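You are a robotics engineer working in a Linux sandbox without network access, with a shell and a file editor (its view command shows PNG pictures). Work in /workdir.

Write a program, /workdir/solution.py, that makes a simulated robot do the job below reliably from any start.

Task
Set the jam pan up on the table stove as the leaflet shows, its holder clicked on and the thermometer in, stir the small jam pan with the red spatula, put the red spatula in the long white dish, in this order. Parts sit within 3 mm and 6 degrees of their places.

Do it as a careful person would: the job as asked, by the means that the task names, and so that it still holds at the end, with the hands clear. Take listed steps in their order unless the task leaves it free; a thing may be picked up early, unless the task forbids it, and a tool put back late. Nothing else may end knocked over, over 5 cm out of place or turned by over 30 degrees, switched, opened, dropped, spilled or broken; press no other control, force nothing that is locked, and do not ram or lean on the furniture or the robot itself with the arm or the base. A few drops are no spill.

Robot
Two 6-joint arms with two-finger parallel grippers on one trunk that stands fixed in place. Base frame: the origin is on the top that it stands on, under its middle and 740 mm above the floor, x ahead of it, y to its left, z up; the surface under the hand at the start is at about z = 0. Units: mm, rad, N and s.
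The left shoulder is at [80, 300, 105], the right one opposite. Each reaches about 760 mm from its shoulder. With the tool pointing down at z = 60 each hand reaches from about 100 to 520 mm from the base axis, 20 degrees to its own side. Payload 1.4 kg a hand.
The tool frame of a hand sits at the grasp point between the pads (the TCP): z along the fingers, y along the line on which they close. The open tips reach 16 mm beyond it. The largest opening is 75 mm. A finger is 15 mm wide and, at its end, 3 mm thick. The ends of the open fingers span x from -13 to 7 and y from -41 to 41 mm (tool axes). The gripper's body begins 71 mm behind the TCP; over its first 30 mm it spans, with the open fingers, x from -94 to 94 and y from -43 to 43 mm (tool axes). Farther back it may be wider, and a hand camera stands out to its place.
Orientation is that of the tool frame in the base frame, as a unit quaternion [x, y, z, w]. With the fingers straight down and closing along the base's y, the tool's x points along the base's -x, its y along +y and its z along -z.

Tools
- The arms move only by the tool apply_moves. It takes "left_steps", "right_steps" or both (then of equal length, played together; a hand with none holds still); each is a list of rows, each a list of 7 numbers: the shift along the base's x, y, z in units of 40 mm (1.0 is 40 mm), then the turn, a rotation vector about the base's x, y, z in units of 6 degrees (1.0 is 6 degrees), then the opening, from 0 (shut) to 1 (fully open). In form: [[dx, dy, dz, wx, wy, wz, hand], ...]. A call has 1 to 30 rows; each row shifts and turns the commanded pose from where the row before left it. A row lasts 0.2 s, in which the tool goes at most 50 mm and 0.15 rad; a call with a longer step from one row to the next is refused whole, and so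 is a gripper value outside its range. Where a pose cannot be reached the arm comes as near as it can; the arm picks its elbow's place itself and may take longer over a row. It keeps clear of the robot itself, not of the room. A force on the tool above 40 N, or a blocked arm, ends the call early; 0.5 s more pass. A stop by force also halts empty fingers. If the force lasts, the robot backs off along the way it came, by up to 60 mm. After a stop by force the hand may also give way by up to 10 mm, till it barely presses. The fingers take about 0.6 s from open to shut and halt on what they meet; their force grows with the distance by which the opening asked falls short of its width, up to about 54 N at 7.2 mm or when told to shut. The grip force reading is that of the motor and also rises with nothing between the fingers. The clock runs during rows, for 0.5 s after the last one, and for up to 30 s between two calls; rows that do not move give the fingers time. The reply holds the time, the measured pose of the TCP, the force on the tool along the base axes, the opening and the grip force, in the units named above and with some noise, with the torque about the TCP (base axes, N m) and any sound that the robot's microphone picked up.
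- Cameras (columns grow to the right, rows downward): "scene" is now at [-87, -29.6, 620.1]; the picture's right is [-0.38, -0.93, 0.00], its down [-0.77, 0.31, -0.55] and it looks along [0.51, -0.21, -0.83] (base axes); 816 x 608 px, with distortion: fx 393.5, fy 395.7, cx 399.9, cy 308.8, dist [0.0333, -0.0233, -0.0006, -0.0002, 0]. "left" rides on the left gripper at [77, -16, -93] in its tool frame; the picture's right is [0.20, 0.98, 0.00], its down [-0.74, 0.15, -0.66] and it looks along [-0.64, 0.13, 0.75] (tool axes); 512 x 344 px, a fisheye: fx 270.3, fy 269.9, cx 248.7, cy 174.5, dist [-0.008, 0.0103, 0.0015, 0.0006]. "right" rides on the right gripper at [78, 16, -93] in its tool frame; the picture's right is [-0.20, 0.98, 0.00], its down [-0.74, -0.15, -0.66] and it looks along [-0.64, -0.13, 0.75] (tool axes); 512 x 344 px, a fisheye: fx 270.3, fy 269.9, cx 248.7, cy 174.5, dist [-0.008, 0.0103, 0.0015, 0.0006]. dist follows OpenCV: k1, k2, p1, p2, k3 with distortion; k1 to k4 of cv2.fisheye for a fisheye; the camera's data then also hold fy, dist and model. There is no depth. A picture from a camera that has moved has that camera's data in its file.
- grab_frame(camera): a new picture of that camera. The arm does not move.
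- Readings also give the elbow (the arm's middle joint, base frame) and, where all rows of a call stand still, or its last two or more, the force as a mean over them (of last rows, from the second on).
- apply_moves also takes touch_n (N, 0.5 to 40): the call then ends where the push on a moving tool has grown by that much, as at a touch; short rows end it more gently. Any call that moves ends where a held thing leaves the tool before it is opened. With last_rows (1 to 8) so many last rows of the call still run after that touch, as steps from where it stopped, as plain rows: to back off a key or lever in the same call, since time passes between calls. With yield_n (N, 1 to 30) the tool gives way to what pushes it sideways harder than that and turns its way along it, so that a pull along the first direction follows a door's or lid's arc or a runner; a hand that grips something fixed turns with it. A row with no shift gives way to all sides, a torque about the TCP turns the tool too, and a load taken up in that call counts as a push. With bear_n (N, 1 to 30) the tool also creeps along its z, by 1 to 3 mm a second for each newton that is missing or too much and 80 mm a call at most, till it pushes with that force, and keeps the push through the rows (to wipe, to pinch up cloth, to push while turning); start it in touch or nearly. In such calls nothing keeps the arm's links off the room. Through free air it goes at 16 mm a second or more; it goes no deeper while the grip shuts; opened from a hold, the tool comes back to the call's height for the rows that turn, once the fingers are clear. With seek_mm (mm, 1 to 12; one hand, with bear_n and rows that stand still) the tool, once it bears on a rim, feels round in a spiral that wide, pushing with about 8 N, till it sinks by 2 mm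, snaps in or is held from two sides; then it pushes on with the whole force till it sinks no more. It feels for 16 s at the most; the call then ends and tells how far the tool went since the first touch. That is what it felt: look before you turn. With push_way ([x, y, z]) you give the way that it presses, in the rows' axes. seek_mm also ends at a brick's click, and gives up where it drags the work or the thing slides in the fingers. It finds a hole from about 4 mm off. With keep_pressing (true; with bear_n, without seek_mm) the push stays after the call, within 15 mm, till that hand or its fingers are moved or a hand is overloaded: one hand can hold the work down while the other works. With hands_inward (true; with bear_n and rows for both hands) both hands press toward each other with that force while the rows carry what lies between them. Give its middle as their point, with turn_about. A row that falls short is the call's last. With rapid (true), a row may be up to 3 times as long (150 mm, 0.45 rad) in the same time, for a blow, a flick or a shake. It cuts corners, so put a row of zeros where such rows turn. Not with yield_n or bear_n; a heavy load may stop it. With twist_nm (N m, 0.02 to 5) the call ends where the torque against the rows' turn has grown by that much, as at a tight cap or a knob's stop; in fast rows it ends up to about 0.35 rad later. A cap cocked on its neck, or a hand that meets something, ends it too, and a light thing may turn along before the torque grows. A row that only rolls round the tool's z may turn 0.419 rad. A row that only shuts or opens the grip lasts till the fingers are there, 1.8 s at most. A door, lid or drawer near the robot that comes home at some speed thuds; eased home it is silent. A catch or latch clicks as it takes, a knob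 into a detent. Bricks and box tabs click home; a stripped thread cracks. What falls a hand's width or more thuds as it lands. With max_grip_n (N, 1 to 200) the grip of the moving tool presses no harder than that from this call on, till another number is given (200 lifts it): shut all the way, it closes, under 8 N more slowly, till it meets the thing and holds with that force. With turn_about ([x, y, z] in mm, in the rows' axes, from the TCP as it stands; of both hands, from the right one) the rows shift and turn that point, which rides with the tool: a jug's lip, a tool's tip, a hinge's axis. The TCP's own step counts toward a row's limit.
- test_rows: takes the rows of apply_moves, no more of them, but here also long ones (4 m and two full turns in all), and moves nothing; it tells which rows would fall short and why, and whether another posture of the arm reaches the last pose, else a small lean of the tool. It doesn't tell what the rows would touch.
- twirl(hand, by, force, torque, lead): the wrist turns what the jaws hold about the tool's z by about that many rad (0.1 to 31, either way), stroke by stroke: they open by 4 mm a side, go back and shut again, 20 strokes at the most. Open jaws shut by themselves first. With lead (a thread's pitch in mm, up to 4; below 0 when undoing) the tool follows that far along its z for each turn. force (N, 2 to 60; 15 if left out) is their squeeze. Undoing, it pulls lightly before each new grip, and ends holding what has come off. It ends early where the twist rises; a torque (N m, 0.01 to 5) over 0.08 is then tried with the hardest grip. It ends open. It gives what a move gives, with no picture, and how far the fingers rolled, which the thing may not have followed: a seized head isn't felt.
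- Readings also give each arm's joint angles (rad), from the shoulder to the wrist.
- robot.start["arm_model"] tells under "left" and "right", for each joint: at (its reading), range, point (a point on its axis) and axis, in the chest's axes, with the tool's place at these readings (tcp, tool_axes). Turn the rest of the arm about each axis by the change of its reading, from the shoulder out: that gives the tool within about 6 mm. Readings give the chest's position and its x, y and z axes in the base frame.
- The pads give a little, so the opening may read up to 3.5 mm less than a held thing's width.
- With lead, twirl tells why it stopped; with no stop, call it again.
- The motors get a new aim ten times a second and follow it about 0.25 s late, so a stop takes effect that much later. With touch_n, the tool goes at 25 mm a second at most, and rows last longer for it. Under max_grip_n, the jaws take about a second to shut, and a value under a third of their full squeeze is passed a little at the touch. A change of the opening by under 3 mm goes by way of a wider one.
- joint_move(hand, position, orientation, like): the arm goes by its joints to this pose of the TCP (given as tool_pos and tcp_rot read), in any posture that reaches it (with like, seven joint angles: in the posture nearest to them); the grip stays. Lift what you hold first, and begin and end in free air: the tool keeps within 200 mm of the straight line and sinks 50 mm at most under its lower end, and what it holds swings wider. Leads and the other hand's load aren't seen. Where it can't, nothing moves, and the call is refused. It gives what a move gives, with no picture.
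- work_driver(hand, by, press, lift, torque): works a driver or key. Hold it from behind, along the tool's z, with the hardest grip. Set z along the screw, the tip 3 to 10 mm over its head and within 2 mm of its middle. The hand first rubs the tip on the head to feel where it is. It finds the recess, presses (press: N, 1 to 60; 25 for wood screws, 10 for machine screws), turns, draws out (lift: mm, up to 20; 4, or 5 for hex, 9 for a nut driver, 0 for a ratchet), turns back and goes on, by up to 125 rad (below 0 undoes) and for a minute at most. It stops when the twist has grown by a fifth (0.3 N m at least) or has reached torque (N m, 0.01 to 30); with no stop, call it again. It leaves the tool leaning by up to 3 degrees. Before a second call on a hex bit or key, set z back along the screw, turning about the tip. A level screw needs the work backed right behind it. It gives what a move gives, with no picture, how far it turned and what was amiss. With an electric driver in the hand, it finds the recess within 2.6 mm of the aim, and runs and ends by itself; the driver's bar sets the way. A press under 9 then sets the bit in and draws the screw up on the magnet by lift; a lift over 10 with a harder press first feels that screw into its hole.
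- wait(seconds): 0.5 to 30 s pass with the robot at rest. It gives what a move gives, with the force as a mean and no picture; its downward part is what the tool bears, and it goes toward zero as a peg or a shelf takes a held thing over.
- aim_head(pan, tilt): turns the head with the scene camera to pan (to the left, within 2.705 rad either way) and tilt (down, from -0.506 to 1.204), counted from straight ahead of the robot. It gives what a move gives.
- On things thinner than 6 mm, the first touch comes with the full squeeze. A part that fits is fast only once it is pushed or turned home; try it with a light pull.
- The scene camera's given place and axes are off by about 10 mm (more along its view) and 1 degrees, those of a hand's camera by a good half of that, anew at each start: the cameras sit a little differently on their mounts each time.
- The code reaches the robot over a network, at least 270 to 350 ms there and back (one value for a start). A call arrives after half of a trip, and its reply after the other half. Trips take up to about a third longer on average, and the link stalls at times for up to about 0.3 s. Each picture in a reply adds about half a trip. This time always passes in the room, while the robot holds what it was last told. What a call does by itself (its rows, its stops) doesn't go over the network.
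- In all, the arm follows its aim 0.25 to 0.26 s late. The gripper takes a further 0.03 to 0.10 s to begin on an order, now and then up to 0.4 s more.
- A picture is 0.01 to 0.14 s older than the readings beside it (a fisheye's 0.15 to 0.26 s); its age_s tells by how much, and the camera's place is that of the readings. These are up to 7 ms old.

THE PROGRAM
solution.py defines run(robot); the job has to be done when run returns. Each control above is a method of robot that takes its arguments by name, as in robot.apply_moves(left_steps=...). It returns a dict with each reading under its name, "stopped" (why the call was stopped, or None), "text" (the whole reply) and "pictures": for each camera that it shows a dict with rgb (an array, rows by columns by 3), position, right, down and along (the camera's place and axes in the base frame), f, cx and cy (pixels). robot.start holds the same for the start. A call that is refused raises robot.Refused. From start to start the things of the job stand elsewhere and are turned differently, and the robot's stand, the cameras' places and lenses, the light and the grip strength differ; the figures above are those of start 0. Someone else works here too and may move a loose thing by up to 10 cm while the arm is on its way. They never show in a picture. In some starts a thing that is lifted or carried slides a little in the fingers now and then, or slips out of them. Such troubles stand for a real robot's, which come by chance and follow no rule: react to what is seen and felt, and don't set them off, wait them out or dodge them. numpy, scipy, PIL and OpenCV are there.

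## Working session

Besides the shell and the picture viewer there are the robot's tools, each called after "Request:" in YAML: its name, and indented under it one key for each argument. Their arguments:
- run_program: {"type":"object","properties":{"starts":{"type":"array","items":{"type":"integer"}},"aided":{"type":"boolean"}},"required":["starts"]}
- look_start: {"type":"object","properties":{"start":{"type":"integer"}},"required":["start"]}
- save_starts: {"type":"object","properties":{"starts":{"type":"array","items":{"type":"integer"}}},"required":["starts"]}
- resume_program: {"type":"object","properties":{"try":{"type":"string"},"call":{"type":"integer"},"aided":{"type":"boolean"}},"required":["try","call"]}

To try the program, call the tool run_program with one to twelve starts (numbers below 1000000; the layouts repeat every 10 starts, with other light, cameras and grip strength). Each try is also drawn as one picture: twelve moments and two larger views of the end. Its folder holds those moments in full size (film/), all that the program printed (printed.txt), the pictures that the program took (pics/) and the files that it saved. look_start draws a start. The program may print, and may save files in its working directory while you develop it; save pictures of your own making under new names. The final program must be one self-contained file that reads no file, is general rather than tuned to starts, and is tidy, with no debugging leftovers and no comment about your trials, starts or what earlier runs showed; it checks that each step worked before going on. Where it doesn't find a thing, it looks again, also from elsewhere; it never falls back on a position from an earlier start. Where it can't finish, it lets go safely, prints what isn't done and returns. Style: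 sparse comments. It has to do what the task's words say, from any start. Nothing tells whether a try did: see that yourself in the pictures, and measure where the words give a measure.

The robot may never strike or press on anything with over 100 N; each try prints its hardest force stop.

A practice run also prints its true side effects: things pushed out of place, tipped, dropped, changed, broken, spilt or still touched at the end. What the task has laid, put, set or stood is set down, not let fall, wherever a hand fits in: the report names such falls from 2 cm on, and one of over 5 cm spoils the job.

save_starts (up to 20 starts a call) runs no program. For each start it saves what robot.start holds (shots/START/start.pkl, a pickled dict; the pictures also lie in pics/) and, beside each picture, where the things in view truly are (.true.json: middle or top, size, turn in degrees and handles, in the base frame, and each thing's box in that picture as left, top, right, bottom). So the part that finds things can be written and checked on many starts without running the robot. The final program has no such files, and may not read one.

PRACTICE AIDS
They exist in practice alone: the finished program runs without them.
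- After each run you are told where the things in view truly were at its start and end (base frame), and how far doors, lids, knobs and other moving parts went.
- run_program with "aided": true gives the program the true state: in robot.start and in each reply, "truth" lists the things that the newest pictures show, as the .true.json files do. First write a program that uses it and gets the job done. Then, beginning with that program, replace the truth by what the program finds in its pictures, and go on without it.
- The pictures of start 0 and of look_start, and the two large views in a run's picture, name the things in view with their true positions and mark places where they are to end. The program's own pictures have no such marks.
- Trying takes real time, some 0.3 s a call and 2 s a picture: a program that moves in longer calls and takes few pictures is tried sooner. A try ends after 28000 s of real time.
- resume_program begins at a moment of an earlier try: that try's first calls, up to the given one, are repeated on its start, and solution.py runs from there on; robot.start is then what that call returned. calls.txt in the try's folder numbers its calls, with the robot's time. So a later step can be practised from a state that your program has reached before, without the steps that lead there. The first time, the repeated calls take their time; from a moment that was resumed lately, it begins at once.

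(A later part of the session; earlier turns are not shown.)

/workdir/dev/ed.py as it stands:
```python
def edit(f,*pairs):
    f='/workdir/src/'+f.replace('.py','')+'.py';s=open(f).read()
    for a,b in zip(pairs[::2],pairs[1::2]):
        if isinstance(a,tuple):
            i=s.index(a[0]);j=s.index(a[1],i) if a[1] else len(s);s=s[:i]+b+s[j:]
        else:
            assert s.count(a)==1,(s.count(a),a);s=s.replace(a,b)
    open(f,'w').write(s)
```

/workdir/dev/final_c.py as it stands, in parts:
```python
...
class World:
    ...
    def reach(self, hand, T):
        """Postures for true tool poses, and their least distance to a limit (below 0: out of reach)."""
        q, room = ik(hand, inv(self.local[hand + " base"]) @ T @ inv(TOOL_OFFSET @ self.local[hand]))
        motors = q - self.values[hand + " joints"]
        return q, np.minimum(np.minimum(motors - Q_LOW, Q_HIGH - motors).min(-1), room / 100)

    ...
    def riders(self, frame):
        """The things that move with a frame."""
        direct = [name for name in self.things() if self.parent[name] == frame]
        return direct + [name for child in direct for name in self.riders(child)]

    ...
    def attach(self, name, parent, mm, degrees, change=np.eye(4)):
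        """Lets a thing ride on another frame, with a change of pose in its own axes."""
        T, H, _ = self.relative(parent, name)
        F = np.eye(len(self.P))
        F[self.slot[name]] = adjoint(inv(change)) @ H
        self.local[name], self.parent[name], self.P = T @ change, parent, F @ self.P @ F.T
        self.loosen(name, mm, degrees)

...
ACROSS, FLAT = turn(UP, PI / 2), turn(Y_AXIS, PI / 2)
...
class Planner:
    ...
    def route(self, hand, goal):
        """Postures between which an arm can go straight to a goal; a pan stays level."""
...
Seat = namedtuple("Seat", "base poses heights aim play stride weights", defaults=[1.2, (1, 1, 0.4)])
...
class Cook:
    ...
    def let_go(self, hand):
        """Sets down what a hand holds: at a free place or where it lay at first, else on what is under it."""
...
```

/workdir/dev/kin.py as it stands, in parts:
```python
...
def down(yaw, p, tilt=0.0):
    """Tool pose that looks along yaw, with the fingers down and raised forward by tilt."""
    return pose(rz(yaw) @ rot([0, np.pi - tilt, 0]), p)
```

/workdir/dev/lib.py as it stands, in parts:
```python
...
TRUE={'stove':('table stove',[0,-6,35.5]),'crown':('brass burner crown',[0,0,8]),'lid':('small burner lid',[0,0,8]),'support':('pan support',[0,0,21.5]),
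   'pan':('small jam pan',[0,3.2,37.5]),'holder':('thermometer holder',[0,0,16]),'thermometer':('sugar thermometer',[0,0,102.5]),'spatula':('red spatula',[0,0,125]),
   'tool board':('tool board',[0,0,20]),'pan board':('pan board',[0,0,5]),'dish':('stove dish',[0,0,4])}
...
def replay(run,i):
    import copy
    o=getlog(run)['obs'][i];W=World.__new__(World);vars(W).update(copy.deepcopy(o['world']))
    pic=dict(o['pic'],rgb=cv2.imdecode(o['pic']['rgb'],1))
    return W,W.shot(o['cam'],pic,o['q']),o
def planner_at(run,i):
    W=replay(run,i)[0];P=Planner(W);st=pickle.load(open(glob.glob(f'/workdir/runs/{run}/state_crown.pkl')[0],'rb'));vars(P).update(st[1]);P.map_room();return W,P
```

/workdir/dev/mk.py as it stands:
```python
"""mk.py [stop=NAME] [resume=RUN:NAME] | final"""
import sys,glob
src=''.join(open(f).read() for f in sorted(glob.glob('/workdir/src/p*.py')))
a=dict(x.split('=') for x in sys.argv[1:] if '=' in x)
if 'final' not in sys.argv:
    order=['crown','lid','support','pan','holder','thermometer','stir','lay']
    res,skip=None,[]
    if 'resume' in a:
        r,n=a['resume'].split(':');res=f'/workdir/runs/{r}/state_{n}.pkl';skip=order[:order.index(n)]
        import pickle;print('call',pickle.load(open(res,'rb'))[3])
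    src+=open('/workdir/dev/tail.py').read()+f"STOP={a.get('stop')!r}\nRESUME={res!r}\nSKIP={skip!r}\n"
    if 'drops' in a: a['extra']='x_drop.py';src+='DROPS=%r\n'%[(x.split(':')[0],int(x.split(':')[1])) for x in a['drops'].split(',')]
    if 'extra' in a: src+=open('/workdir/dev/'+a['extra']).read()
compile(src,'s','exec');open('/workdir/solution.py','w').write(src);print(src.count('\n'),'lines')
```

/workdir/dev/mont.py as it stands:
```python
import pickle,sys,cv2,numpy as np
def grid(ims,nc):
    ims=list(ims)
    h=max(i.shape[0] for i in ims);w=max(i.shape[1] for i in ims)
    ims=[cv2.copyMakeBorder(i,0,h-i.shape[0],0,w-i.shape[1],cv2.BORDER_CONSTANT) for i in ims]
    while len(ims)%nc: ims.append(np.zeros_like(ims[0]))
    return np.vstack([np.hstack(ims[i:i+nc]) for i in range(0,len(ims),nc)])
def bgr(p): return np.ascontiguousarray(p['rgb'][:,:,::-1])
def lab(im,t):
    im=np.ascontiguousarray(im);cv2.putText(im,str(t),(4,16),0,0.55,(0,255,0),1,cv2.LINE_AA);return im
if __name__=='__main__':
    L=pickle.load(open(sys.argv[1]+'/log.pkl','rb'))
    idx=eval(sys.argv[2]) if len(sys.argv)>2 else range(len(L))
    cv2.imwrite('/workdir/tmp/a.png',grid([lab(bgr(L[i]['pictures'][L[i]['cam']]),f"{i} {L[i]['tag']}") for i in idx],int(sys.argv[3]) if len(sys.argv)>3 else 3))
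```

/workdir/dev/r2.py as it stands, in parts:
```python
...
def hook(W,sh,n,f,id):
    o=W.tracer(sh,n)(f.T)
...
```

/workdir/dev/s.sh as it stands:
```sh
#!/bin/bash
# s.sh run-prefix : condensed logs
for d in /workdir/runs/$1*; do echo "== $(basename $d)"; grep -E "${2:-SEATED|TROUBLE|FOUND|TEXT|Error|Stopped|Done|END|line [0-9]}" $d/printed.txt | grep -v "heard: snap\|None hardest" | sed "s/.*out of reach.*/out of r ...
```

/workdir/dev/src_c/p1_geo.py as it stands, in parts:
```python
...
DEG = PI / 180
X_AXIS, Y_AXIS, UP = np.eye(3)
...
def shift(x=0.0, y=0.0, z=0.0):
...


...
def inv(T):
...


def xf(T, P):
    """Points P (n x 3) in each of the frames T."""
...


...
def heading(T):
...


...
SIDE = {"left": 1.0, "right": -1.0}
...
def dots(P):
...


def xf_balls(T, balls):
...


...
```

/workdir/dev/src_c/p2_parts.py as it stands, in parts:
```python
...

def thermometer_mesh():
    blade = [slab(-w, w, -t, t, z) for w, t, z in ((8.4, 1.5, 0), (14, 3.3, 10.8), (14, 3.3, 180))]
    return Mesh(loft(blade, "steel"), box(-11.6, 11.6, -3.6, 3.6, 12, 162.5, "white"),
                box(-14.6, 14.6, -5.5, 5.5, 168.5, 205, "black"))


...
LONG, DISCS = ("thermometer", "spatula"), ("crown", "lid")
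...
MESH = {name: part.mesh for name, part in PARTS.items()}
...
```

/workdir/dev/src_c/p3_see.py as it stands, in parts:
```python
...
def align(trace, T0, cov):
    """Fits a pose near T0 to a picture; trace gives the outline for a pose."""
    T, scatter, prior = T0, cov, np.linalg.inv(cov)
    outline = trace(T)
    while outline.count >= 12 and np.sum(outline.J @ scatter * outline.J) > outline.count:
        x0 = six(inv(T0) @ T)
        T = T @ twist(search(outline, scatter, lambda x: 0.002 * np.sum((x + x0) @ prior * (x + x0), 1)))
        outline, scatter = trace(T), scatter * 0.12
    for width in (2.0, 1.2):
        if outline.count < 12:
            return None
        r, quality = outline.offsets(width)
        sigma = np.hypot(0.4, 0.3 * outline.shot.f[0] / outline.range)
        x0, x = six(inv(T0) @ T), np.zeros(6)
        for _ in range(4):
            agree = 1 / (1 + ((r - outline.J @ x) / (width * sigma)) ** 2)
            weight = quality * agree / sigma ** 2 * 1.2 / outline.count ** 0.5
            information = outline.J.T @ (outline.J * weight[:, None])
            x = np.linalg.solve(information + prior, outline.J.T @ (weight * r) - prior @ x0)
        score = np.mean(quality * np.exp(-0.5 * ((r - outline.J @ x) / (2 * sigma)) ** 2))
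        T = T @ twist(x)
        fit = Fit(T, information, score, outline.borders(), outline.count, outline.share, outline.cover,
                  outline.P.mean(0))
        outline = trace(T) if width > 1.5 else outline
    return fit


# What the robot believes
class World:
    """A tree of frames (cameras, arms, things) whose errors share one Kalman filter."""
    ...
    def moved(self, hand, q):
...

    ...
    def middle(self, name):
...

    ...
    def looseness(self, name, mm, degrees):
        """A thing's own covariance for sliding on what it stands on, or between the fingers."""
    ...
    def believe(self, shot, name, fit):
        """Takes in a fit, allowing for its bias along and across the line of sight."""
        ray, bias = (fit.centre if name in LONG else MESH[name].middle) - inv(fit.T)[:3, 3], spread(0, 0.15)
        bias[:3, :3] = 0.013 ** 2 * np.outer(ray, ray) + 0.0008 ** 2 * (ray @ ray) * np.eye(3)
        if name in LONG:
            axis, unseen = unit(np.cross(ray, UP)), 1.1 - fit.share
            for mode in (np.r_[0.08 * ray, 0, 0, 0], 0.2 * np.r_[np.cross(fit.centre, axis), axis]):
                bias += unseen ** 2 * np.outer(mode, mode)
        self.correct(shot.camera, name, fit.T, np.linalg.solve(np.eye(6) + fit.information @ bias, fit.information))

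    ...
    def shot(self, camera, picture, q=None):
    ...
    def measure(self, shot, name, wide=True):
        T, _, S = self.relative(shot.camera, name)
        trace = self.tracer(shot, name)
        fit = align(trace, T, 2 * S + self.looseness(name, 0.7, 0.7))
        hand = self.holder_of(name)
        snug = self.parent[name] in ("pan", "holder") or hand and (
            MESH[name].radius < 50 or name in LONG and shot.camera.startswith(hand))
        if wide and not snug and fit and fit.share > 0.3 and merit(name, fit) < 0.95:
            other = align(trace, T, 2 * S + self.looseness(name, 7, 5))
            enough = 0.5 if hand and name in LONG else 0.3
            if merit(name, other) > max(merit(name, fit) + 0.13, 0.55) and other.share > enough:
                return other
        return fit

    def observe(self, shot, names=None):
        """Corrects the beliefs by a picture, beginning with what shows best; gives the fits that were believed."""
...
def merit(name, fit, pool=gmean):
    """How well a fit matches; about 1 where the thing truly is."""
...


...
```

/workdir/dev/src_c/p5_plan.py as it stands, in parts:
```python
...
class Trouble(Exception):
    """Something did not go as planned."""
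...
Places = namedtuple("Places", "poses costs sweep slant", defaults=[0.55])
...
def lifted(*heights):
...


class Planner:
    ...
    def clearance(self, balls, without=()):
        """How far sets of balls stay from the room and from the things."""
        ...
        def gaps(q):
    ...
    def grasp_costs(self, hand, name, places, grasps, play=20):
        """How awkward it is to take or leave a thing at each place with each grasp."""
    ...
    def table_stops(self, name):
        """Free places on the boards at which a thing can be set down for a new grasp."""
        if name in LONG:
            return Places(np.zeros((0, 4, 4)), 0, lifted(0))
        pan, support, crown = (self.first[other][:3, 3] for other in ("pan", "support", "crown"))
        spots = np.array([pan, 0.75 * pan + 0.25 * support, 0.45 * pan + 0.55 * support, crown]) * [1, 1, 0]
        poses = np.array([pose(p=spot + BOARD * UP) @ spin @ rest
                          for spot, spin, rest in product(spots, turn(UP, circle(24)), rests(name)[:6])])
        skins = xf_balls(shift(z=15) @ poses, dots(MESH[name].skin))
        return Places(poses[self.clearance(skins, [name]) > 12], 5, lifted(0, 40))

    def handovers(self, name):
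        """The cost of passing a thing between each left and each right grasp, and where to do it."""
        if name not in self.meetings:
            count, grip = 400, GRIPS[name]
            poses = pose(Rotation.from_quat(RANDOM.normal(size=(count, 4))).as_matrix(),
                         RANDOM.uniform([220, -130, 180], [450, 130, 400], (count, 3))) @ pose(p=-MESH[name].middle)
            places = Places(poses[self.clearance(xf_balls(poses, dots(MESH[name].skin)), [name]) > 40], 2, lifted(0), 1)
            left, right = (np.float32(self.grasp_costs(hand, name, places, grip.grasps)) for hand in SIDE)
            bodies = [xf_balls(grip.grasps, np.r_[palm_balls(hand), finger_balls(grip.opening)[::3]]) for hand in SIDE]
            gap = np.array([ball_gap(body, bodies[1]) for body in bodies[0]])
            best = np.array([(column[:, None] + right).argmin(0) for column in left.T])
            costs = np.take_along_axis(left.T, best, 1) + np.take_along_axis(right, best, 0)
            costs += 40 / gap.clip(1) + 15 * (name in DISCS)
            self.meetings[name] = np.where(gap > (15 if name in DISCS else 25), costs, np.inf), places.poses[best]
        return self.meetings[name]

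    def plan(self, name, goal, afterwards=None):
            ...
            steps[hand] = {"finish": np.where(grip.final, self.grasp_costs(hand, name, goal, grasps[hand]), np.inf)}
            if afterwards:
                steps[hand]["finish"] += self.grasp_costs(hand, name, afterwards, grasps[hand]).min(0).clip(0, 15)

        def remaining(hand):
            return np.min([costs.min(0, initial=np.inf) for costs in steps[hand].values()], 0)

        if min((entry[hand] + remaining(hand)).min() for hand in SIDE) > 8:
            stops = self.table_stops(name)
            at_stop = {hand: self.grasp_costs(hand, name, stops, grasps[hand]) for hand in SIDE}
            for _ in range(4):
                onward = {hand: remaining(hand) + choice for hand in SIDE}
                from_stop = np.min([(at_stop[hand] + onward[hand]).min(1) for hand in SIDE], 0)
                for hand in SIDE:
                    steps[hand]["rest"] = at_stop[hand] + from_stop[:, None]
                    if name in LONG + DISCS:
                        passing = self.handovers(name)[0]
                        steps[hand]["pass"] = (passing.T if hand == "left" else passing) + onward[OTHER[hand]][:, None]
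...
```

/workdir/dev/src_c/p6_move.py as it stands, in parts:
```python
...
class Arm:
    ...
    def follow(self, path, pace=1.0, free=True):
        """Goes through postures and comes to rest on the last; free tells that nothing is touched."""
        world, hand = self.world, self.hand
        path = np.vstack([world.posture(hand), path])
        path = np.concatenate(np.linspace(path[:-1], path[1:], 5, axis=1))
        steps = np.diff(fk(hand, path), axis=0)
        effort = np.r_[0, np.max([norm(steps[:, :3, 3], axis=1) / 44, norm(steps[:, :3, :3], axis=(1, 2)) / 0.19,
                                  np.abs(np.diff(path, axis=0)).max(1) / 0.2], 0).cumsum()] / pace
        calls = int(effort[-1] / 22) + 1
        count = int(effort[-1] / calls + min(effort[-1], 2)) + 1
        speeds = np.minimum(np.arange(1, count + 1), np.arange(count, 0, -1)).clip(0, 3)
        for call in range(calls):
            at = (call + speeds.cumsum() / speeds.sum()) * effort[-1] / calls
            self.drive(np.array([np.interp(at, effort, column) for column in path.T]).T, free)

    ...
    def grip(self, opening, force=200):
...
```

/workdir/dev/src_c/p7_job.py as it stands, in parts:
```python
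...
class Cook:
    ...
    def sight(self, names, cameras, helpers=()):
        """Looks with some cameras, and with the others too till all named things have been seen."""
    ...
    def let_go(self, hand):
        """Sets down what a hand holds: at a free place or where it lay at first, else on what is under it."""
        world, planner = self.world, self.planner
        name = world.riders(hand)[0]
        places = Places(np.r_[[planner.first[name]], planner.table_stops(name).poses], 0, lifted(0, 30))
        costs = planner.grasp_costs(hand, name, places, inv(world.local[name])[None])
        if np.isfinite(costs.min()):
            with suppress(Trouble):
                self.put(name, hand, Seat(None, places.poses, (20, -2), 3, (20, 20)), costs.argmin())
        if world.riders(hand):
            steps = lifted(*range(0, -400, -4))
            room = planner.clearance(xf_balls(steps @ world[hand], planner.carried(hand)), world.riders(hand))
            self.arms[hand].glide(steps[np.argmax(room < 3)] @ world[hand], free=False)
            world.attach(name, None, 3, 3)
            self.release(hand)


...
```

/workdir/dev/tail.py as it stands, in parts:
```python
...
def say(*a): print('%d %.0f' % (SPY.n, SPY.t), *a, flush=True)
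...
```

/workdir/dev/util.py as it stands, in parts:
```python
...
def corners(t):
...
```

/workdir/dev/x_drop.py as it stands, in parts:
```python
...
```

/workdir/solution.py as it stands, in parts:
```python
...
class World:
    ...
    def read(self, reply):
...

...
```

```bash
cd /workdir/dev; grep -n -A12 "^def ball_gap\|^def arm_balls\|^def xf_balls" ../src/p1_geo.py ../src/p2_parts.py | cut -d- -f2- | cut -c1-150; cat > e.py <<'E'
from ed import edit
edit('p3_see',
('        if wide and not snug and fit and fit.share > 0.3','        return fit\n\n    def observe'),
'''        starts = [] if snug or merit(name, fit) >= 0.95 else [(T, 7, 5)]
        if name == "thermometer" and self.parent[name] != "holder":
            # The end of its scale can pass for its tip.
            starts.append((T @ shift(z=-10), 3, 2))
        if wide and fit and fit.share > 0.3:
            enough = 0.5 if hand and name in LONG else 0.3
            for start, mm, degrees in starts:
                other = align(trace, start, 2 * S + self.looseness(name, mm, degrees))
                if merit(name, other) > max(merit(name, fit) + 0.13, 0.55) and other.share > enough:
                    fit = other
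''',
'''            for mode in (np.r_[0.08 * ray, 0, 0, 0], 0.2 * np.r_[np.cross(fit.centre, axis), axis]):
''','''            edgewise = max(1 - 2 * abs(axis[0]), 0)
            turns = [np.r_[np.cross(fit.centre, about), about] for about in (0.2 * axis, 0.5 * edgewise * UP)]
            for mode in (np.r_[0.08 * ray, 0, 0, 0], *turns):
''',
'''allowing for its bias along and across the line of sight."""''','''allowing for its bias along and across the line of sight, and in a blade's roll."""''')
edit('p5_plan',
'''        if name in LONG:
            return Places(np.zeros((0, 4, 4)), 0, lifted(0))
''','',
'''can be set down for a new grasp."""''','''can be set down."""''',
'''            stops = self.table_stops(name)
''','''            stops = Places(np.zeros((0, 4, 4)), 0, lifted(0)) if name in LONG else self.table_stops(name)
''')
E
python e.py; cat > ch.py <<'E'
"""ch.py run from to : replays the filter over logged pictures"""
from lib import *
run,a,b=sys.argv[1:4];n='thermometer';W=replay(run,int(a))[0]
if len(sys.argv)>4:
    old=World.measure;World.measure=lambda s,sh,n,wide=True:old(s,sh,n,False)
for i in range(int(a),int(b)+1):
    V,_,o=replay(run,i)
    for h in SIDE: W.moved(h,V.q[h]);W.opening[h]=V.opening[h]
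    if V.parent[n]!=W.parent[n]: break
    sh=W.shot(o['cam'],dict(o['pic'],rgb=cv2.imdecode(o['pic']['rgb'],1)));f=W.observe(sh,o.get('names') or [n]);L=inv(W['right'])@W[n]
    t=[t for t in o['truth'] if t['name']==TRUE[n][0]][0]
    print(i,o['cam'][0],'%.2f'%merit(n,f.get(n)),'roll %.0f'%((np.arctan2(L[1,1],L[1,0])/DEG+45)%90-45),inv(L)[:3,3].round(),(W.middle(n)-t['centre']).round(),end=' | ')
print()
E
python ch.py 045_start881427 91 94; python ch.py 045_start881427 95 107; echo roll-only; python ch.py 045_start881427 95 107 x; cat > t10.py <<'E'
from lib import *
for i in (96,113,146):
    W,P=planner_at('045_start881427',i);n='thermometer';S=P.table_stops(n)
    c=P.grasp_costs('right',n,Places(S.poses,0,lifted(0,30)),inv(W.local[n])[None]);print(len(S.poses),np.isfinite(c).sum(),c.min(),xf(S.poses[c.argmin()],MESH[n].middle))
E
python t10.py
```

```text
../src/p1_geo.py:189:def arm_balls(hand, q, carried):
190-    """Balls (x, y, z, radius) that cover an arm, followed by those that its tool carries."""
191-    frames = link_frames(hand, q)
192-    groups = [(1, np.array([(0, 0, z, 38) for z in (0, 55, 110, 165, 215)] + [(0, 0, 264, 50)])),
193-              (2, np.array([(45, 0, 50, 50), (100, 0, 60, 42), (150, 0, 60, 40), (200, 0, 60, 40), (245, 0, 60, 42)])),
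194-              (3, np.array([(35, 0, 0, 36), (74, 0, 40, 40)])), (6, np.r_[palm_balls(hand), carried])]
195-    return np.concatenate([xf_balls(frames[i], balls) for i, balls in groups], -2)
196-
197-
198-def dots(P):
199-    return np.concatenate([P, 0 * P[..., :1]], -1)
200-
201-
../src/p1_geo.py:202:def xf_balls(T, balls):
203-    centres = xf(T, balls[..., :3])
204-    return np.concatenate([centres, np.broadcast_to(balls[..., 3:], centres[..., :1].shape)], -1)
205-
206-
../src/p1_geo.py:207:def ball_gap(a, b):
208-    """The least distance between two sets of balls."""
209-    p, q = a[..., :3], np.swapaxes(b[..., :3], -1, -2)
210-    squares = np.sum(p * p, -1, keepdims=True) + np.sum(q * q, -2, keepdims=True) - 2 * p @ q
211-    return (np.abs(squares) ** 0.5 - a[..., 3:] - b[..., None, :, 3]).min((-1, -2))
212-
213-
91 r 1.46 roll -1 [  1. -65.  56.] [ 1. -4. -5.] | 92 r 1.30 roll -0 [  0. -37.  71.] [ 1. -4. -5.] | 93 r 1.24 roll -0 [  1. -11.  78.] [-1. -4. -4.] | 94 r 1.24 roll 0 [ -3. -11.  81.] [-1. -4. -4.] | 
95 r 1.28 roll 0 [ -2. -14.  78.] [ 1. -6. -7.] | 96 l 0.65 roll -1 [ -2. -12.  80.] [ 0. -1.  1.] | 97 l 0.80 roll -1 [ -2. -12.  80.] [ 0. -2.  2.] | 98 l 0.91 roll -1 [ -2. -12.  80.] [-0. -2.  2.] | 99 l 0.84 roll -1 [ -2. -12.  80.] [ 1. -2.  1.] | 100 l 0.85 roll -0 [ -2. -12.  80.] [ 1. -2.  2.] | 101 l 0.80 roll -0 [ -2. -12.  80.] [ 1. -3.  1.] | 102 r 0.68 roll -0 [ -2. -12.  81.] [ 0. -2.  1.] | 103 s 0.00 roll -0 [ -2. -12.  81.] [ 0. -2.  1.] | 104 l 0.79 roll -0 [ -2. -12.  81.] [-0. -3.  1.] | 105 l 0.52 roll -0 [ -2. -12.  81.] [-0. -2.  2.] | 106 l 0.56 roll -0 [ -2. -13.  81.] [ 0. -1.  1.] | 107 l 0.58 roll -0 [ -2. -12.  81.] [-0. -2.  1.] | 
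roll-only
95 r 1.00 roll 0 [ -1. -11.  71.] [ 8. -6. -3.] | 96 l 0.57 roll -0 [ -1. -10.  72.] [7. 2. 6.] | 97 l 0.71 roll -0 [ -1. -10.  72.] [6. 1. 6.] | 98 l 0.74 roll -0 [ -1. -10.  72.] [6. 1. 6.] | 99 l 0.80 roll 0 [ -1. -10.  72.] [7. 0. 6.] | 100 l 0.77 roll 0 [ -1. -10.  72.] [ 6. -0.  6.] | 101 l 0.71 roll 0 [ -1. -10.  73.] [ 6. -0.  5.] | 102 r 0.53 roll 0 [ -1. -10.  72.] [ 6. -0.  6.] | 103 s 0.00 roll 0 [ -1. -10.  72.] [ 6. -0.  6.] | 104 l 0.57 roll 0 [ -1. -10.  73.] [ 6. -0.  6.] | 105 l 0.41 roll 0 [ -1. -10.  73.] [4. 2. 9.] | 106 l 0.56 roll 0 [ -1. -10.  73.] [4. 2. 7.] | 107 l 0.40 roll 0 [ -1. -10.  73.] [4. 2. 7.] | 
44 0 inf [[383.62  78.45  24.21]]
44 5 0.9682805137805 [[437.43  54.83  24.21]]
43 0 inf [[383.62  78.45  24.21]]
```

```bash
cd /workdir/dev; cat > e.py <<'E'
from ed import edit
edit('p1_geo',
('    p, q = a[..., :3], np.swapaxes(b','\n\n\n'),
'''    q, gaps = np.swapaxes(b[..., :3], -1, -2), []
    for some in np.array_split(a, a.shape[-2] // 16 + 1, -2):
        p = some[..., :3]
        squares = np.sum(p * p, -1, keepdims=True) + np.sum(q * q, -2, keepdims=True) - 2 * p @ q
        gaps.append((np.abs(squares) ** 0.5 - some[..., 3:] - b[..., None, :, 3]).min((-1, -2)))
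    return np.min(gaps, 0)''')
edit('p5_plan',
('            places = Places(poses[self.clearance(xf_balls(poses, dots(MESH[name].skin)), [name]) > 40]','            bodies = [xf_balls(grip.grasps'),
'''            poses = poses[self.clearance(xf_balls(poses, dots(MESH[name].skin)), [name]) > 40]
            left, right = (np.float32(np.vstack([self.grasp_costs(hand, name, Places(some, 2, lifted(0), 1), grip.grasps)
                                                 for some in np.array_split(poses, 6)])) for hand in SIDE)
'''.replace('np.float32(np.vstack([','np.vstack([').replace('                                                 for some in np.array_split(poses, 6)]))','                                      for some in np.array_split(poses, 6)]).astype(np.float32)'),
'costs, np.inf), places.poses[best]','costs, np.inf), poses[best]')
edit('p7_job','planner.table_stops(name).poses], 0, lifted(0, 30))','planner.table_stops(name).poses], 0, lifted(14, 35))')
E
python e.py; sed -i 's/lifted(0,30)/lifted(14,35)/' t10.py; (python mem.py > o2 2>&1 & python t10.py; wait); cat o2; awk 'length>120{print FILENAME": "FNR}' ../src/*; diff -r src_c ../src | grep '^>' | wc -l
cat > x_t.py <<'E'
import resource
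@hook(Cook,'withdraw')
def _(old,C):
    old(C);say('RSS',resource.getrusage(0).ru_maxrss>>10)
E
python mk.py extra=x_t.py
```

```text
44 3 0.9540890173856869 [[423.69   3.58  15.5 ]]
44 6 0.3766815921699547 [[437.43  54.83  24.21]]
43 5 0.964833844723752 [[433.93  81.36  24.21]]
base 126

 2: setup 141
plan crown 4 MB rss 142
plan lid 36 MB rss 140
plan support 4 MB rss 140
plan pan 3 MB rss 140
plan holder 176 MB rss 140
plan thermometer 69 MB rss 199
spatula 26 MB rss 199
lookout 37 MB rss 199
refuge 71 MB rss 160
guesses 61 MB rss 294
max 334
26
2261 lines
```

```bash
cd /workdir/dev; cat >> x_t.py <<'E'
QUIT=[]
@hook(Cook,'bring')
def _(old,C,name,*a):
    r=old(C,name,*a);y=C.world['stove'][1,3];h=heading(C.world['stove'])/DEG
    if (name=='thermometer' and y>-100) or (name=='spatula' and h<-30): QUIT.append(1);raise Trouble('FORCED')
    return r
@hook(Cook,'recover')
def _(old,C,t):
    if QUIT: raise t
    old(C,t)
E
python mk.py extra=x_t.py
```

```text
2271 lines
```

Request:
run_program:
  starts: [881427,235,234]
  aided: true

```text
start 881427: the program ran to its end; ended at 1083 s after 530 calls; force stops 0; side effects: none; picture: runs/046_start881427/film.png
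truly, at the start (base frame, mm): table stove middle [408.0, -271.0, 36.0], turned 99.0 degrees; brass burner crown middle [350.0, -506.0, 18.0], turned -25.0 degrees; small burner lid middle [445.0, -515.0, 20.0], turned 175.0 degrees; pan support middle [219.0, 59.0, 32.0], turned -104.0 degrees; small jam pan middle [489.0, 52.0, 48.0], turned 176.0 degrees; sugar thermometer middle [341.0, -686.0, 28.0], turned -95.0 degrees; thermometer holder middle [243.0, -496.0, 40.0], turned -95.0 degrees; red spatula middle [342.0, -601.0, 28.0], turned -95.0 degrees; stove dish top [595.0, -630.0, 4.0], turned -90.0 degrees; blue t-shirt middle [354.0, 310.0, 32.0], its own corners (two of the hem, then the upper outer ends) [[350.0, 389.0, 1.0], [358.0, 317.0, 1.0], [256.0, 261.0, 1.0], [431.0, 365.0, 1.0]], the middle of its top edge [332.0, 226.0, 5.0], 20% lying open; tool board middle [353.0, -587.0, 20.0], turned -95.0 degrees; green jar cloth middle [628.0, 315.0, 15.0], its own corners [[594.0, 358.0, 3.0], [609.0, 224.0, 35.0], [683.0, 219.0, 10.0], [699.0, 363.0, 1.0]], 39% lying open; pan board middle [368.0, 58.0, 5.0], turned -92.0 degrees; checked tea towel middle [330.0, -828.0, 26.0], its own corners [[342.0, -760.0, 1.0], [235.0, -794.0, 1.0], [270.0, -888.0, 1.0], [355.0, -780.0, 38.0]], 21% lying open
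truly, at the end (base frame, mm): table stove middle [408.0, -271.0, 36.0], turned 99.0 degrees; pan support middle [401.0, -272.0, 78.0], turned -171.0 degrees; small jam pan middle [398.0, -271.0, 130.0], turned 100.0 degrees; sugar thermometer middle [339.0, -282.0, 199.0], turned -80.0 degrees; thermometer holder middle [334.0, -282.0, 167.0], turned 100.0 degrees; red spatula middle [599.0, -632.0, 9.0], turned 0.0 degrees; stove dish top [595.0, -630.0, 4.0], turned -90.0 degrees; pan board middle [368.0, 57.0, 5.0], turned -92.0 degrees; tool board middle [353.0, -587.0, 20.0], turned -95.0 degrees; blue t-shirt middle [354.0, 310.0, 32.0], its own corners (two of the hem, then the upper outer ends) [[350.0, 389.0, 1.0], [358.0, 317.0, 1.0], [256.0, 261.0, 1.0], [431.0, 365.0, 1.0]], the middle of its top edge [332.0, 226.0, 5.0], 20% lying open; green jar cloth middle [628.0, 315.0, 15.0], its own corners [[594.0, 358.0, 3.0], [609.0, 224.0, 35.0], [683.0, 219.0, 10.0], [699.0, 363.0, 1.0]], 39% lying open; table stove leaflet middle [670.0, -255.0, 133.0], turned -90.0 degrees

start 235: the program ran to its end; ended at 433 s after 213 calls; force stops 0; side effects: stove pan is still touched; picture: runs/046_start235/film.png
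truly, at the start (base frame, mm): table stove middle [274.0, 56.0, 36.0], turned 92.0 degrees; brass burner crown middle [346.0, -202.0, 18.0], turned -18.0 degrees; small burner lid middle [441.0, -198.0, 20.0], turned -178.0 degrees; pan support middle [301.0, 314.0, 32.0], turned -92.0 degrees; small jam pan middle [478.0, 377.0, 48.0], turned -92.0 degrees; sugar thermometer middle [360.0, -381.0, 28.0], turned -88.0 degrees; thermometer holder middle [238.0, -206.0, 40.0], turned -88.0 degrees; red spatula middle [349.0, -297.0, 28.0], turned -88.0 degrees; stove dish top [595.0, -330.0, 4.0], turned -90.0 degrees; tool board middle [359.0, -281.0, 20.0], turned -88.0 degrees; pan board middle [386.0, 354.0, 5.0], turned -92.0 degrees; long white dish middle [595.0, -330.0, 8.0], turned -90.0 degrees; checked tea towel middle [330.0, -528.0, 26.0], its own corners [[342.0, -460.0, 1.0], [235.0, -494.0, 1.0], [270.0, -588.0, 1.0], [355.0, -480.0, 38.0]], 21% lying open; blue t-shirt middle [354.0, 610.0, 32.0], its own corners (two of the hem, then the upper outer ends) [[350.0, 689.0, 1.0], [358.0, 617.0, 1.0], [256.0, 561.0, 1.0], [431.0, 665.0, 1.0]], the middle of its top edge [332.0, 526.0, 5.0], 20% lying open; table stove leaflet middle [670.0, 45.0, 133.0], turned -90.0 degrees; green jar cloth middle [628.0, 615.0, 15.0], its own corners [[594.0, 658.0, 3.0], [609.0, 524.0, 35.0], [683.0, 519.0, 10.0], [699.0, 663.0, 1.0]], 39% lying open
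truly, at the end (base frame, mm): table stove middle [274.0, 56.0, 36.0], turned 92.0 degrees; pan support middle [268.0, 57.0, 78.0], turned -88.0 degrees; small jam pan middle [262.0, 56.0, 130.0], turned 90.0 degrees; sugar thermometer middle [317.0, -131.0, 39.0], turned -34.0 degrees; thermometer holder middle [198.0, 56.0, 167.0], turned 89.0 degrees; red spatula middle [349.0, -297.0, 28.0], turned -88.0 degrees; tool board middle [359.0, -281.0, 20.0], turned -88.0 degrees; table stove leaflet middle [670.0, 45.0, 133.0], turned -90.0 degrees; pan board middle [386.0, 354.0, 5.0], turned -92.0 degrees

start 234: the program ran to its end; ended at 554 s after 301 calls; force stops 0; side effects: none; picture: runs/046_start234/film.png
truly, at the start (base frame, mm): table stove middle [383.0, -242.0, 36.0], turned -75.0 degrees; brass burner crown middle [363.0, -504.0, 18.0], turned -19.0 degrees; small burner lid middle [458.0, -503.0, 20.0], turned -179.0 degrees; pan support middle [253.0, 75.0, 32.0], turned 9.0 degrees; small jam pan middle [481.0, 85.0, 48.0], turned -90.0 degrees; sugar thermometer middle [372.0, -684.0, 28.0], turned -89.0 degrees; thermometer holder middle [255.0, -505.0, 40.0], turned -89.0 degrees; red spatula middle [364.0, -599.0, 28.0], turned -89.0 degrees; stove dish top [595.0, -630.0, 4.0], turned -90.0 degrees; blue t-shirt middle [353.0, 310.0, 32.0], its own corners (two of the hem, then the upper outer ends) [[350.0, 389.0, 1.0], [358.0, 317.0, 1.0], [256.0, 261.0, 1.0], [431.0, 365.0, 1.0]], the middle of its top edge [332.0, 226.0, 5.0], 20% lying open; tool board middle [374.0, -584.0, 20.0], turned -89.0 degrees; green jar cloth middle [628.0, 315.0, 15.0], its own corners [[594.0, 358.0, 3.0], [609.0, 224.0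, 35.0], [683.0, 219.0, 10.0], [699.0, 363.0, 1.0]], 39% lying open; pan board middle [390.0, 60.0, 5.0], turned -90.0 degrees; checked tea towel middle [330.0, -828.0, 26.0], its own corners [[342.0, -760.0, 1.0], [235.0, -794.0, 1.0], [270.0, -888.0, 1.0], [355.0, -780.0, 38.0]], 21% lying open
truly, at the end (base frame, mm): table stove middle [383.0, -242.0, 36.0], turned -75.0 degrees; pan support middle [389.0, -240.0, 78.0], turned -75.0 degrees; small jam pan middle [392.0, -239.0, 130.0], turned -75.0 degrees; sugar thermometer middle [449.0, -225.0, 199.0], turned -77.0 degrees; thermometer holder middle [455.0, -223.0, 167.0], turned -75.0 degrees; red spatula middle [254.0, -563.0, 15.0], turned 119.0 degrees; stove dish top [595.0, -630.0, 4.0], turned -90.0 degrees; tool board middle [374.0, -584.0, 20.0], turned -89.0 degrees; checked tea towel middle [330.0, -828.0, 26.0], its own corners [[342.0, -760.0, 1.0], [235.0, -794.0, 1.0], [270.0, -888.0, 1.0], [355.0, -780.0, 38.0]], 21% lying open; pan board middle [390.0, 60.0, 5.0], turned -90.0 degrees; table stove leaflet middle [670.0, -255.0, 133.0], turned -90.0 degrees; long white dish middle [595.0, -630.0, 8.0], turned -90.0 degrees; blue t-shirt middle [354.0, 310.0, 32.0], its own corners (two of the hem, then the upper outer ends) [[350.0, 389.0, 1.0], [358.0, 317.0, 1.0], [256.0, 261.0, 1.0], [431.0, 365.0, 1.0]], the middle of its top edge [332.0, 226.0, 5.0], 20% lying open
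```

```bash
cd /workdir/dev; cp final_c.py ../solution.py; ./s.sh 046 "TROUBLE|FOUND|TEXT|Error|Stopped|Done|RSS|line [0-9]" | cut -c1-200 | head -60; tail -n 14 ../runs/046_start23[45]/printed.txt | cut -c1-150
```

```text
== 046_start234
133 TROUBLE the pan does not sit right
Stopped because FORCED.
== 046_start235
Stopped because FORCED.
== 046_start881427
49 TEXT stopped in row 10 SLIP
49 TROUBLE the right arm stopped in row 10 SLIP
62 FOUND lid [441.2 -460.3 5.1 0.3 0.2 1.8]
71 TEXT stopped in row 1 SLIP
71 TROUBLE the right arm stopped in row 1 SLIP
530 RSS 391
Done: the stove is set up, the jam is stirred and the spatula lies in the dish.
==> ../runs/046_start234/printed.txt <==
292 538 PLAN spatula ('finish', 'right', np.int64(6))
293 545     go r 22 [ 171. -622.   59.] off [ 0.9 -2.5  3. ] F [ 2. -4.  1.] op 19.3
294 545     see#126 right spatu 0.78/0.32 d3.3
295 547     go r 3 [ 170. -620.   40.] off [ 0.3  0.5 -1.5] F [1. 0. 2.] op 19.3
296 547     see#127 right spatu 0.87/0.32 d2.6
296 547   steer 2 calls [-1.   0.4 -1.5 -0.1  0.3  0.1]
297 549     go r 4 [ 169. -619.   20.] off [-0.7  1.3  0.4] F [1. 0. 2.] op 19.3
298 549     see#128 right spatu 1.04/0.32 d2.1
299 552    grip right (39.3,) 39.4 0.1
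300 554     go r 5 [ 178. -614.   65.] off [-1.  -0.7  1.5] F [-1. -1. -2.] op 39.4
301 554     see#129 right spatu 0.98/0.32 d1.8
Stopped because FORCED. Not done: stir the jam, put the spatula in the dish, check the end state, take the hands away.
301 554 END cpu 157
                                                                                                                                                      

==> ../runs/046_start235/printed.txt <==
205 415     go l 5 [293. -57. 467.] off [-0.6  0.3  0.1] F [-2.  2. -5.] op 32.1
206 415     see#88 left therm 1.01/0.49 d0.8
206 415   steer 4 calls [-0.1  0.1  0.6 -0.3  0.1  0.4]
207 419    grip left (0, 25) 11.7 21.8
208 421    grip right (47.5,) 47.5 0.1
209 423     go r 5 [ 225. -120.  384.] off [-0.9 -0.4  1.8] F [ 3.  1. -2.] op 47.5
210 423     see#89 left therm 1.05/0.30 d2.2
210 423 PLAN thermometer ('finish', 'left', np.int64(1))
211 429     go l 18 [294. -57. 203.] off [ 2.5 -0.  -0.9] F [ 0. -0.  2.] op 11.4
212 431    grip left (31.4,) 31.7 0.0
213 433     go l 5 [286. -14. 202.] off [ 3.2 -0.2 -3.4] F [ 2. -4.  0.] op 31.5
Stopped because FORCED. Not done: seat the thermometer, check the pan under the thermometer, stir the jam, put the spatula in the dish, check the end 
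213 433 END cpu 157
                                                                                                                                                      
```

```bash
cd /workdir/dev; for d in ../runs/046*; do echo $d $(stat -c %y $d/solution.py | cut -c12-19) $(stat -c %y $d/state_crown.pkl | cut -c12-19) $(stat -c %y $d/printed.txt | cut -c12-19); done
cat > e.py <<'E'
from ed import edit
edit('p7_job','''        places = Places(np.r_[[planner.first[name]], planner.table_stops(name).poses], 0, lifted(14, 35))
''','''        poses = np.r_[[planner.first[name]], planner.table_stops(name).poses]
        if name in LONG:
            on_edge = shift(z=MESH[name].corners[:, 0].max() - 5) @ poses @ ACROSS
            poses = np.r_[poses, on_edge]
        places = Places(poses, poses[:, 2, 3] / 10, lifted(14, 35))
''','Seat(None, places.poses, (20, -2)','Seat(None, poses, (20, -2)')
E
python e.py; cat > t10.py <<'E'
from lib import *
for run,i in (('046_start235',89),('045_start104754',81),('045_start104754',136),('045_start215865',163),('045_start437087',94),('045_start548198',99)):
    W,P=planner_at(run,i);h=[h for h in SIDE if W.riders(h)][0];n=W.riders(h)[0]
    C=Cook.__new__(Cook);C.world,C.planner=W,P
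    def put(name,hand,seat,k):
        T=seat.poses[k];print(run,i,name,hand,xf(T,MESH[name].middle).round(),'roll',T[2,0].round(1),'legs',len(P.route(hand,W.reach(hand,shift(z=35)@T@inv(W.local[name]))[0])));W.attach(name,None,1,1)
    C.put=put
    try: C.let_go(h)
    except AttributeError: print(run,i,n,'no place')
E
timeout 60 python t10.py; python mk.py final; cp ../solution.py final_d.py; awk 'length>120{print FILENAME": "FNR}' ../src/*; diff final_c.py final_d.py | grep '^>'
```

```text
../runs/046_start234 02:16:26 02:19:27 02:37:15
../runs/046_start235 02:16:27 02:19:39 02:33:01
../runs/046_start881427 02:16:24 02:19:28 02:55:09
046_start235 89 thermometer no place
045_start104754 81 thermometer left [[275.  25.  25.]] roll -1.0 legs 1
045_start104754 136 spatula left [[276. -12.  36.]] roll -1.0 legs 2
045_start215865 163 spatula left [[272. 403.  36.]] roll -1.0 legs 2
045_start437087 94 thermometer left [[253.   4.  25.]] roll -1.0 legs 4
045_start548198 99 thermometer left [[311.  42.  34.]] roll -0.0 legs 4
2134 lines
>     q, gaps = np.swapaxes(b[..., :3], -1, -2), []
>     for some in np.array_split(a, a.shape[-2] // 16 + 1, -2):
>         p = some[..., :3]
>         squares = np.sum(p * p, -1, keepdims=True) + np.sum(q * q, -2, keepdims=True) - 2 * p @ q
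>         gaps.append((np.abs(squares) ** 0.5 - some[..., 3:] - b[..., None, :, 3]).min((-1, -2)))
>     return np.min(gaps, 0)
>         """Takes in a fit, allowing for its bias along and across the line of sight, and in a blade's roll."""
>             edgewise = max(1 - 2 * abs(axis[0]), 0)
>             turns = [np.r_[np.cross(fit.centre, about), about] for about in (0.2 * axis, 0.5 * edgewise * UP)]
>             for mode in (np.r_[0.08 * ray, 0, 0, 0], *turns):
>         starts = [] if snug or merit(name, fit) >= 0.95 else [(T, 7, 5)]
>         if name == "thermometer" and self.parent[name] != "holder":
>             # The end of its scale can pass for its tip.
>             starts.append((T @ shift(z=-10), 3, 2))
>         if wide and fit and fit.share > 0.3:
>             for start, mm, degrees in starts:
>                 other = align(trace, start, 2 * S + self.looseness(name, mm, degrees))
>                 if merit(name, other) > max(merit(name, fit) + 0.13, 0.55) and other.share > enough:
>                     fit = other
>         """Free places on the boards at which a thing can be set down."""
>             poses = poses[self.clearance(xf_balls(poses, dots(MESH[name].skin)), [name]) > 40]
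>             left, right = (np.vstack([self.grasp_costs(hand, name, Places(some, 2, lifted(0), 1), grip.grasps)
>                                       for some in np.array_split(poses, 6)]).astype(np.float32) for hand in SIDE)
>             self.meetings[name] = np.where(gap > (15 if name in DISCS else 25), costs, np.inf), poses[best]
>             stops = Places(np.zeros((0, 4, 4)), 0, lifted(0)) if name in LONG else self.table_stops(name)
>         poses = np.r_[[planner.first[name]], planner.table_stops(name).poses]
>         if name in LONG:
>             on_edge = shift(z=MESH[name].corners[:, 0].max() - 5) @ poses @ ACROSS
>             poses = np.r_[poses, on_edge]
>         places = Places(poses, poses[:, 2, 3] / 10, lifted(14, 35))
>                 self.put(name, hand, Seat(None, poses, (20, -2), 3, (20, 20)), costs.argmin())
```

```bash
cmp /workdir/solution.py /workdir/dev/final_d.py && echo same; cd /workdir && python -c "import ast;ast.parse(open('solution.py').read());print('ok')"; free -m; ps aux --sort=-%mem | head -5
```

```text
same
ok
               total        used        free      shared  buff/cache   available
Mem:            3984         331        3093          13         787        3653
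Swap:              0           0           0
USER       PID %CPU %MEM    VSZ   RSS TTY      STAT START   TIME COMMAND
root         1  0.7  0.3  65268 13080 ?        S<Ll 01:10   0:45 /process_api --firecracker-init --addr 0.0.0.0:2024 --max-ws-buffer-size 32768 --block-local-connections --log-vsock-port 5002 --control-vsock-port 5001 --listen-vsock-port 2024 --tcp-readiness-only --auth-required
agent     3736  0.0  0.1   7112  4232 ?        R    02:56   0:00 ps aux --sort=-%mem
agent     3737  0.0  0.0   7696  3324 ?        S    02:56   0:00 head -5
```

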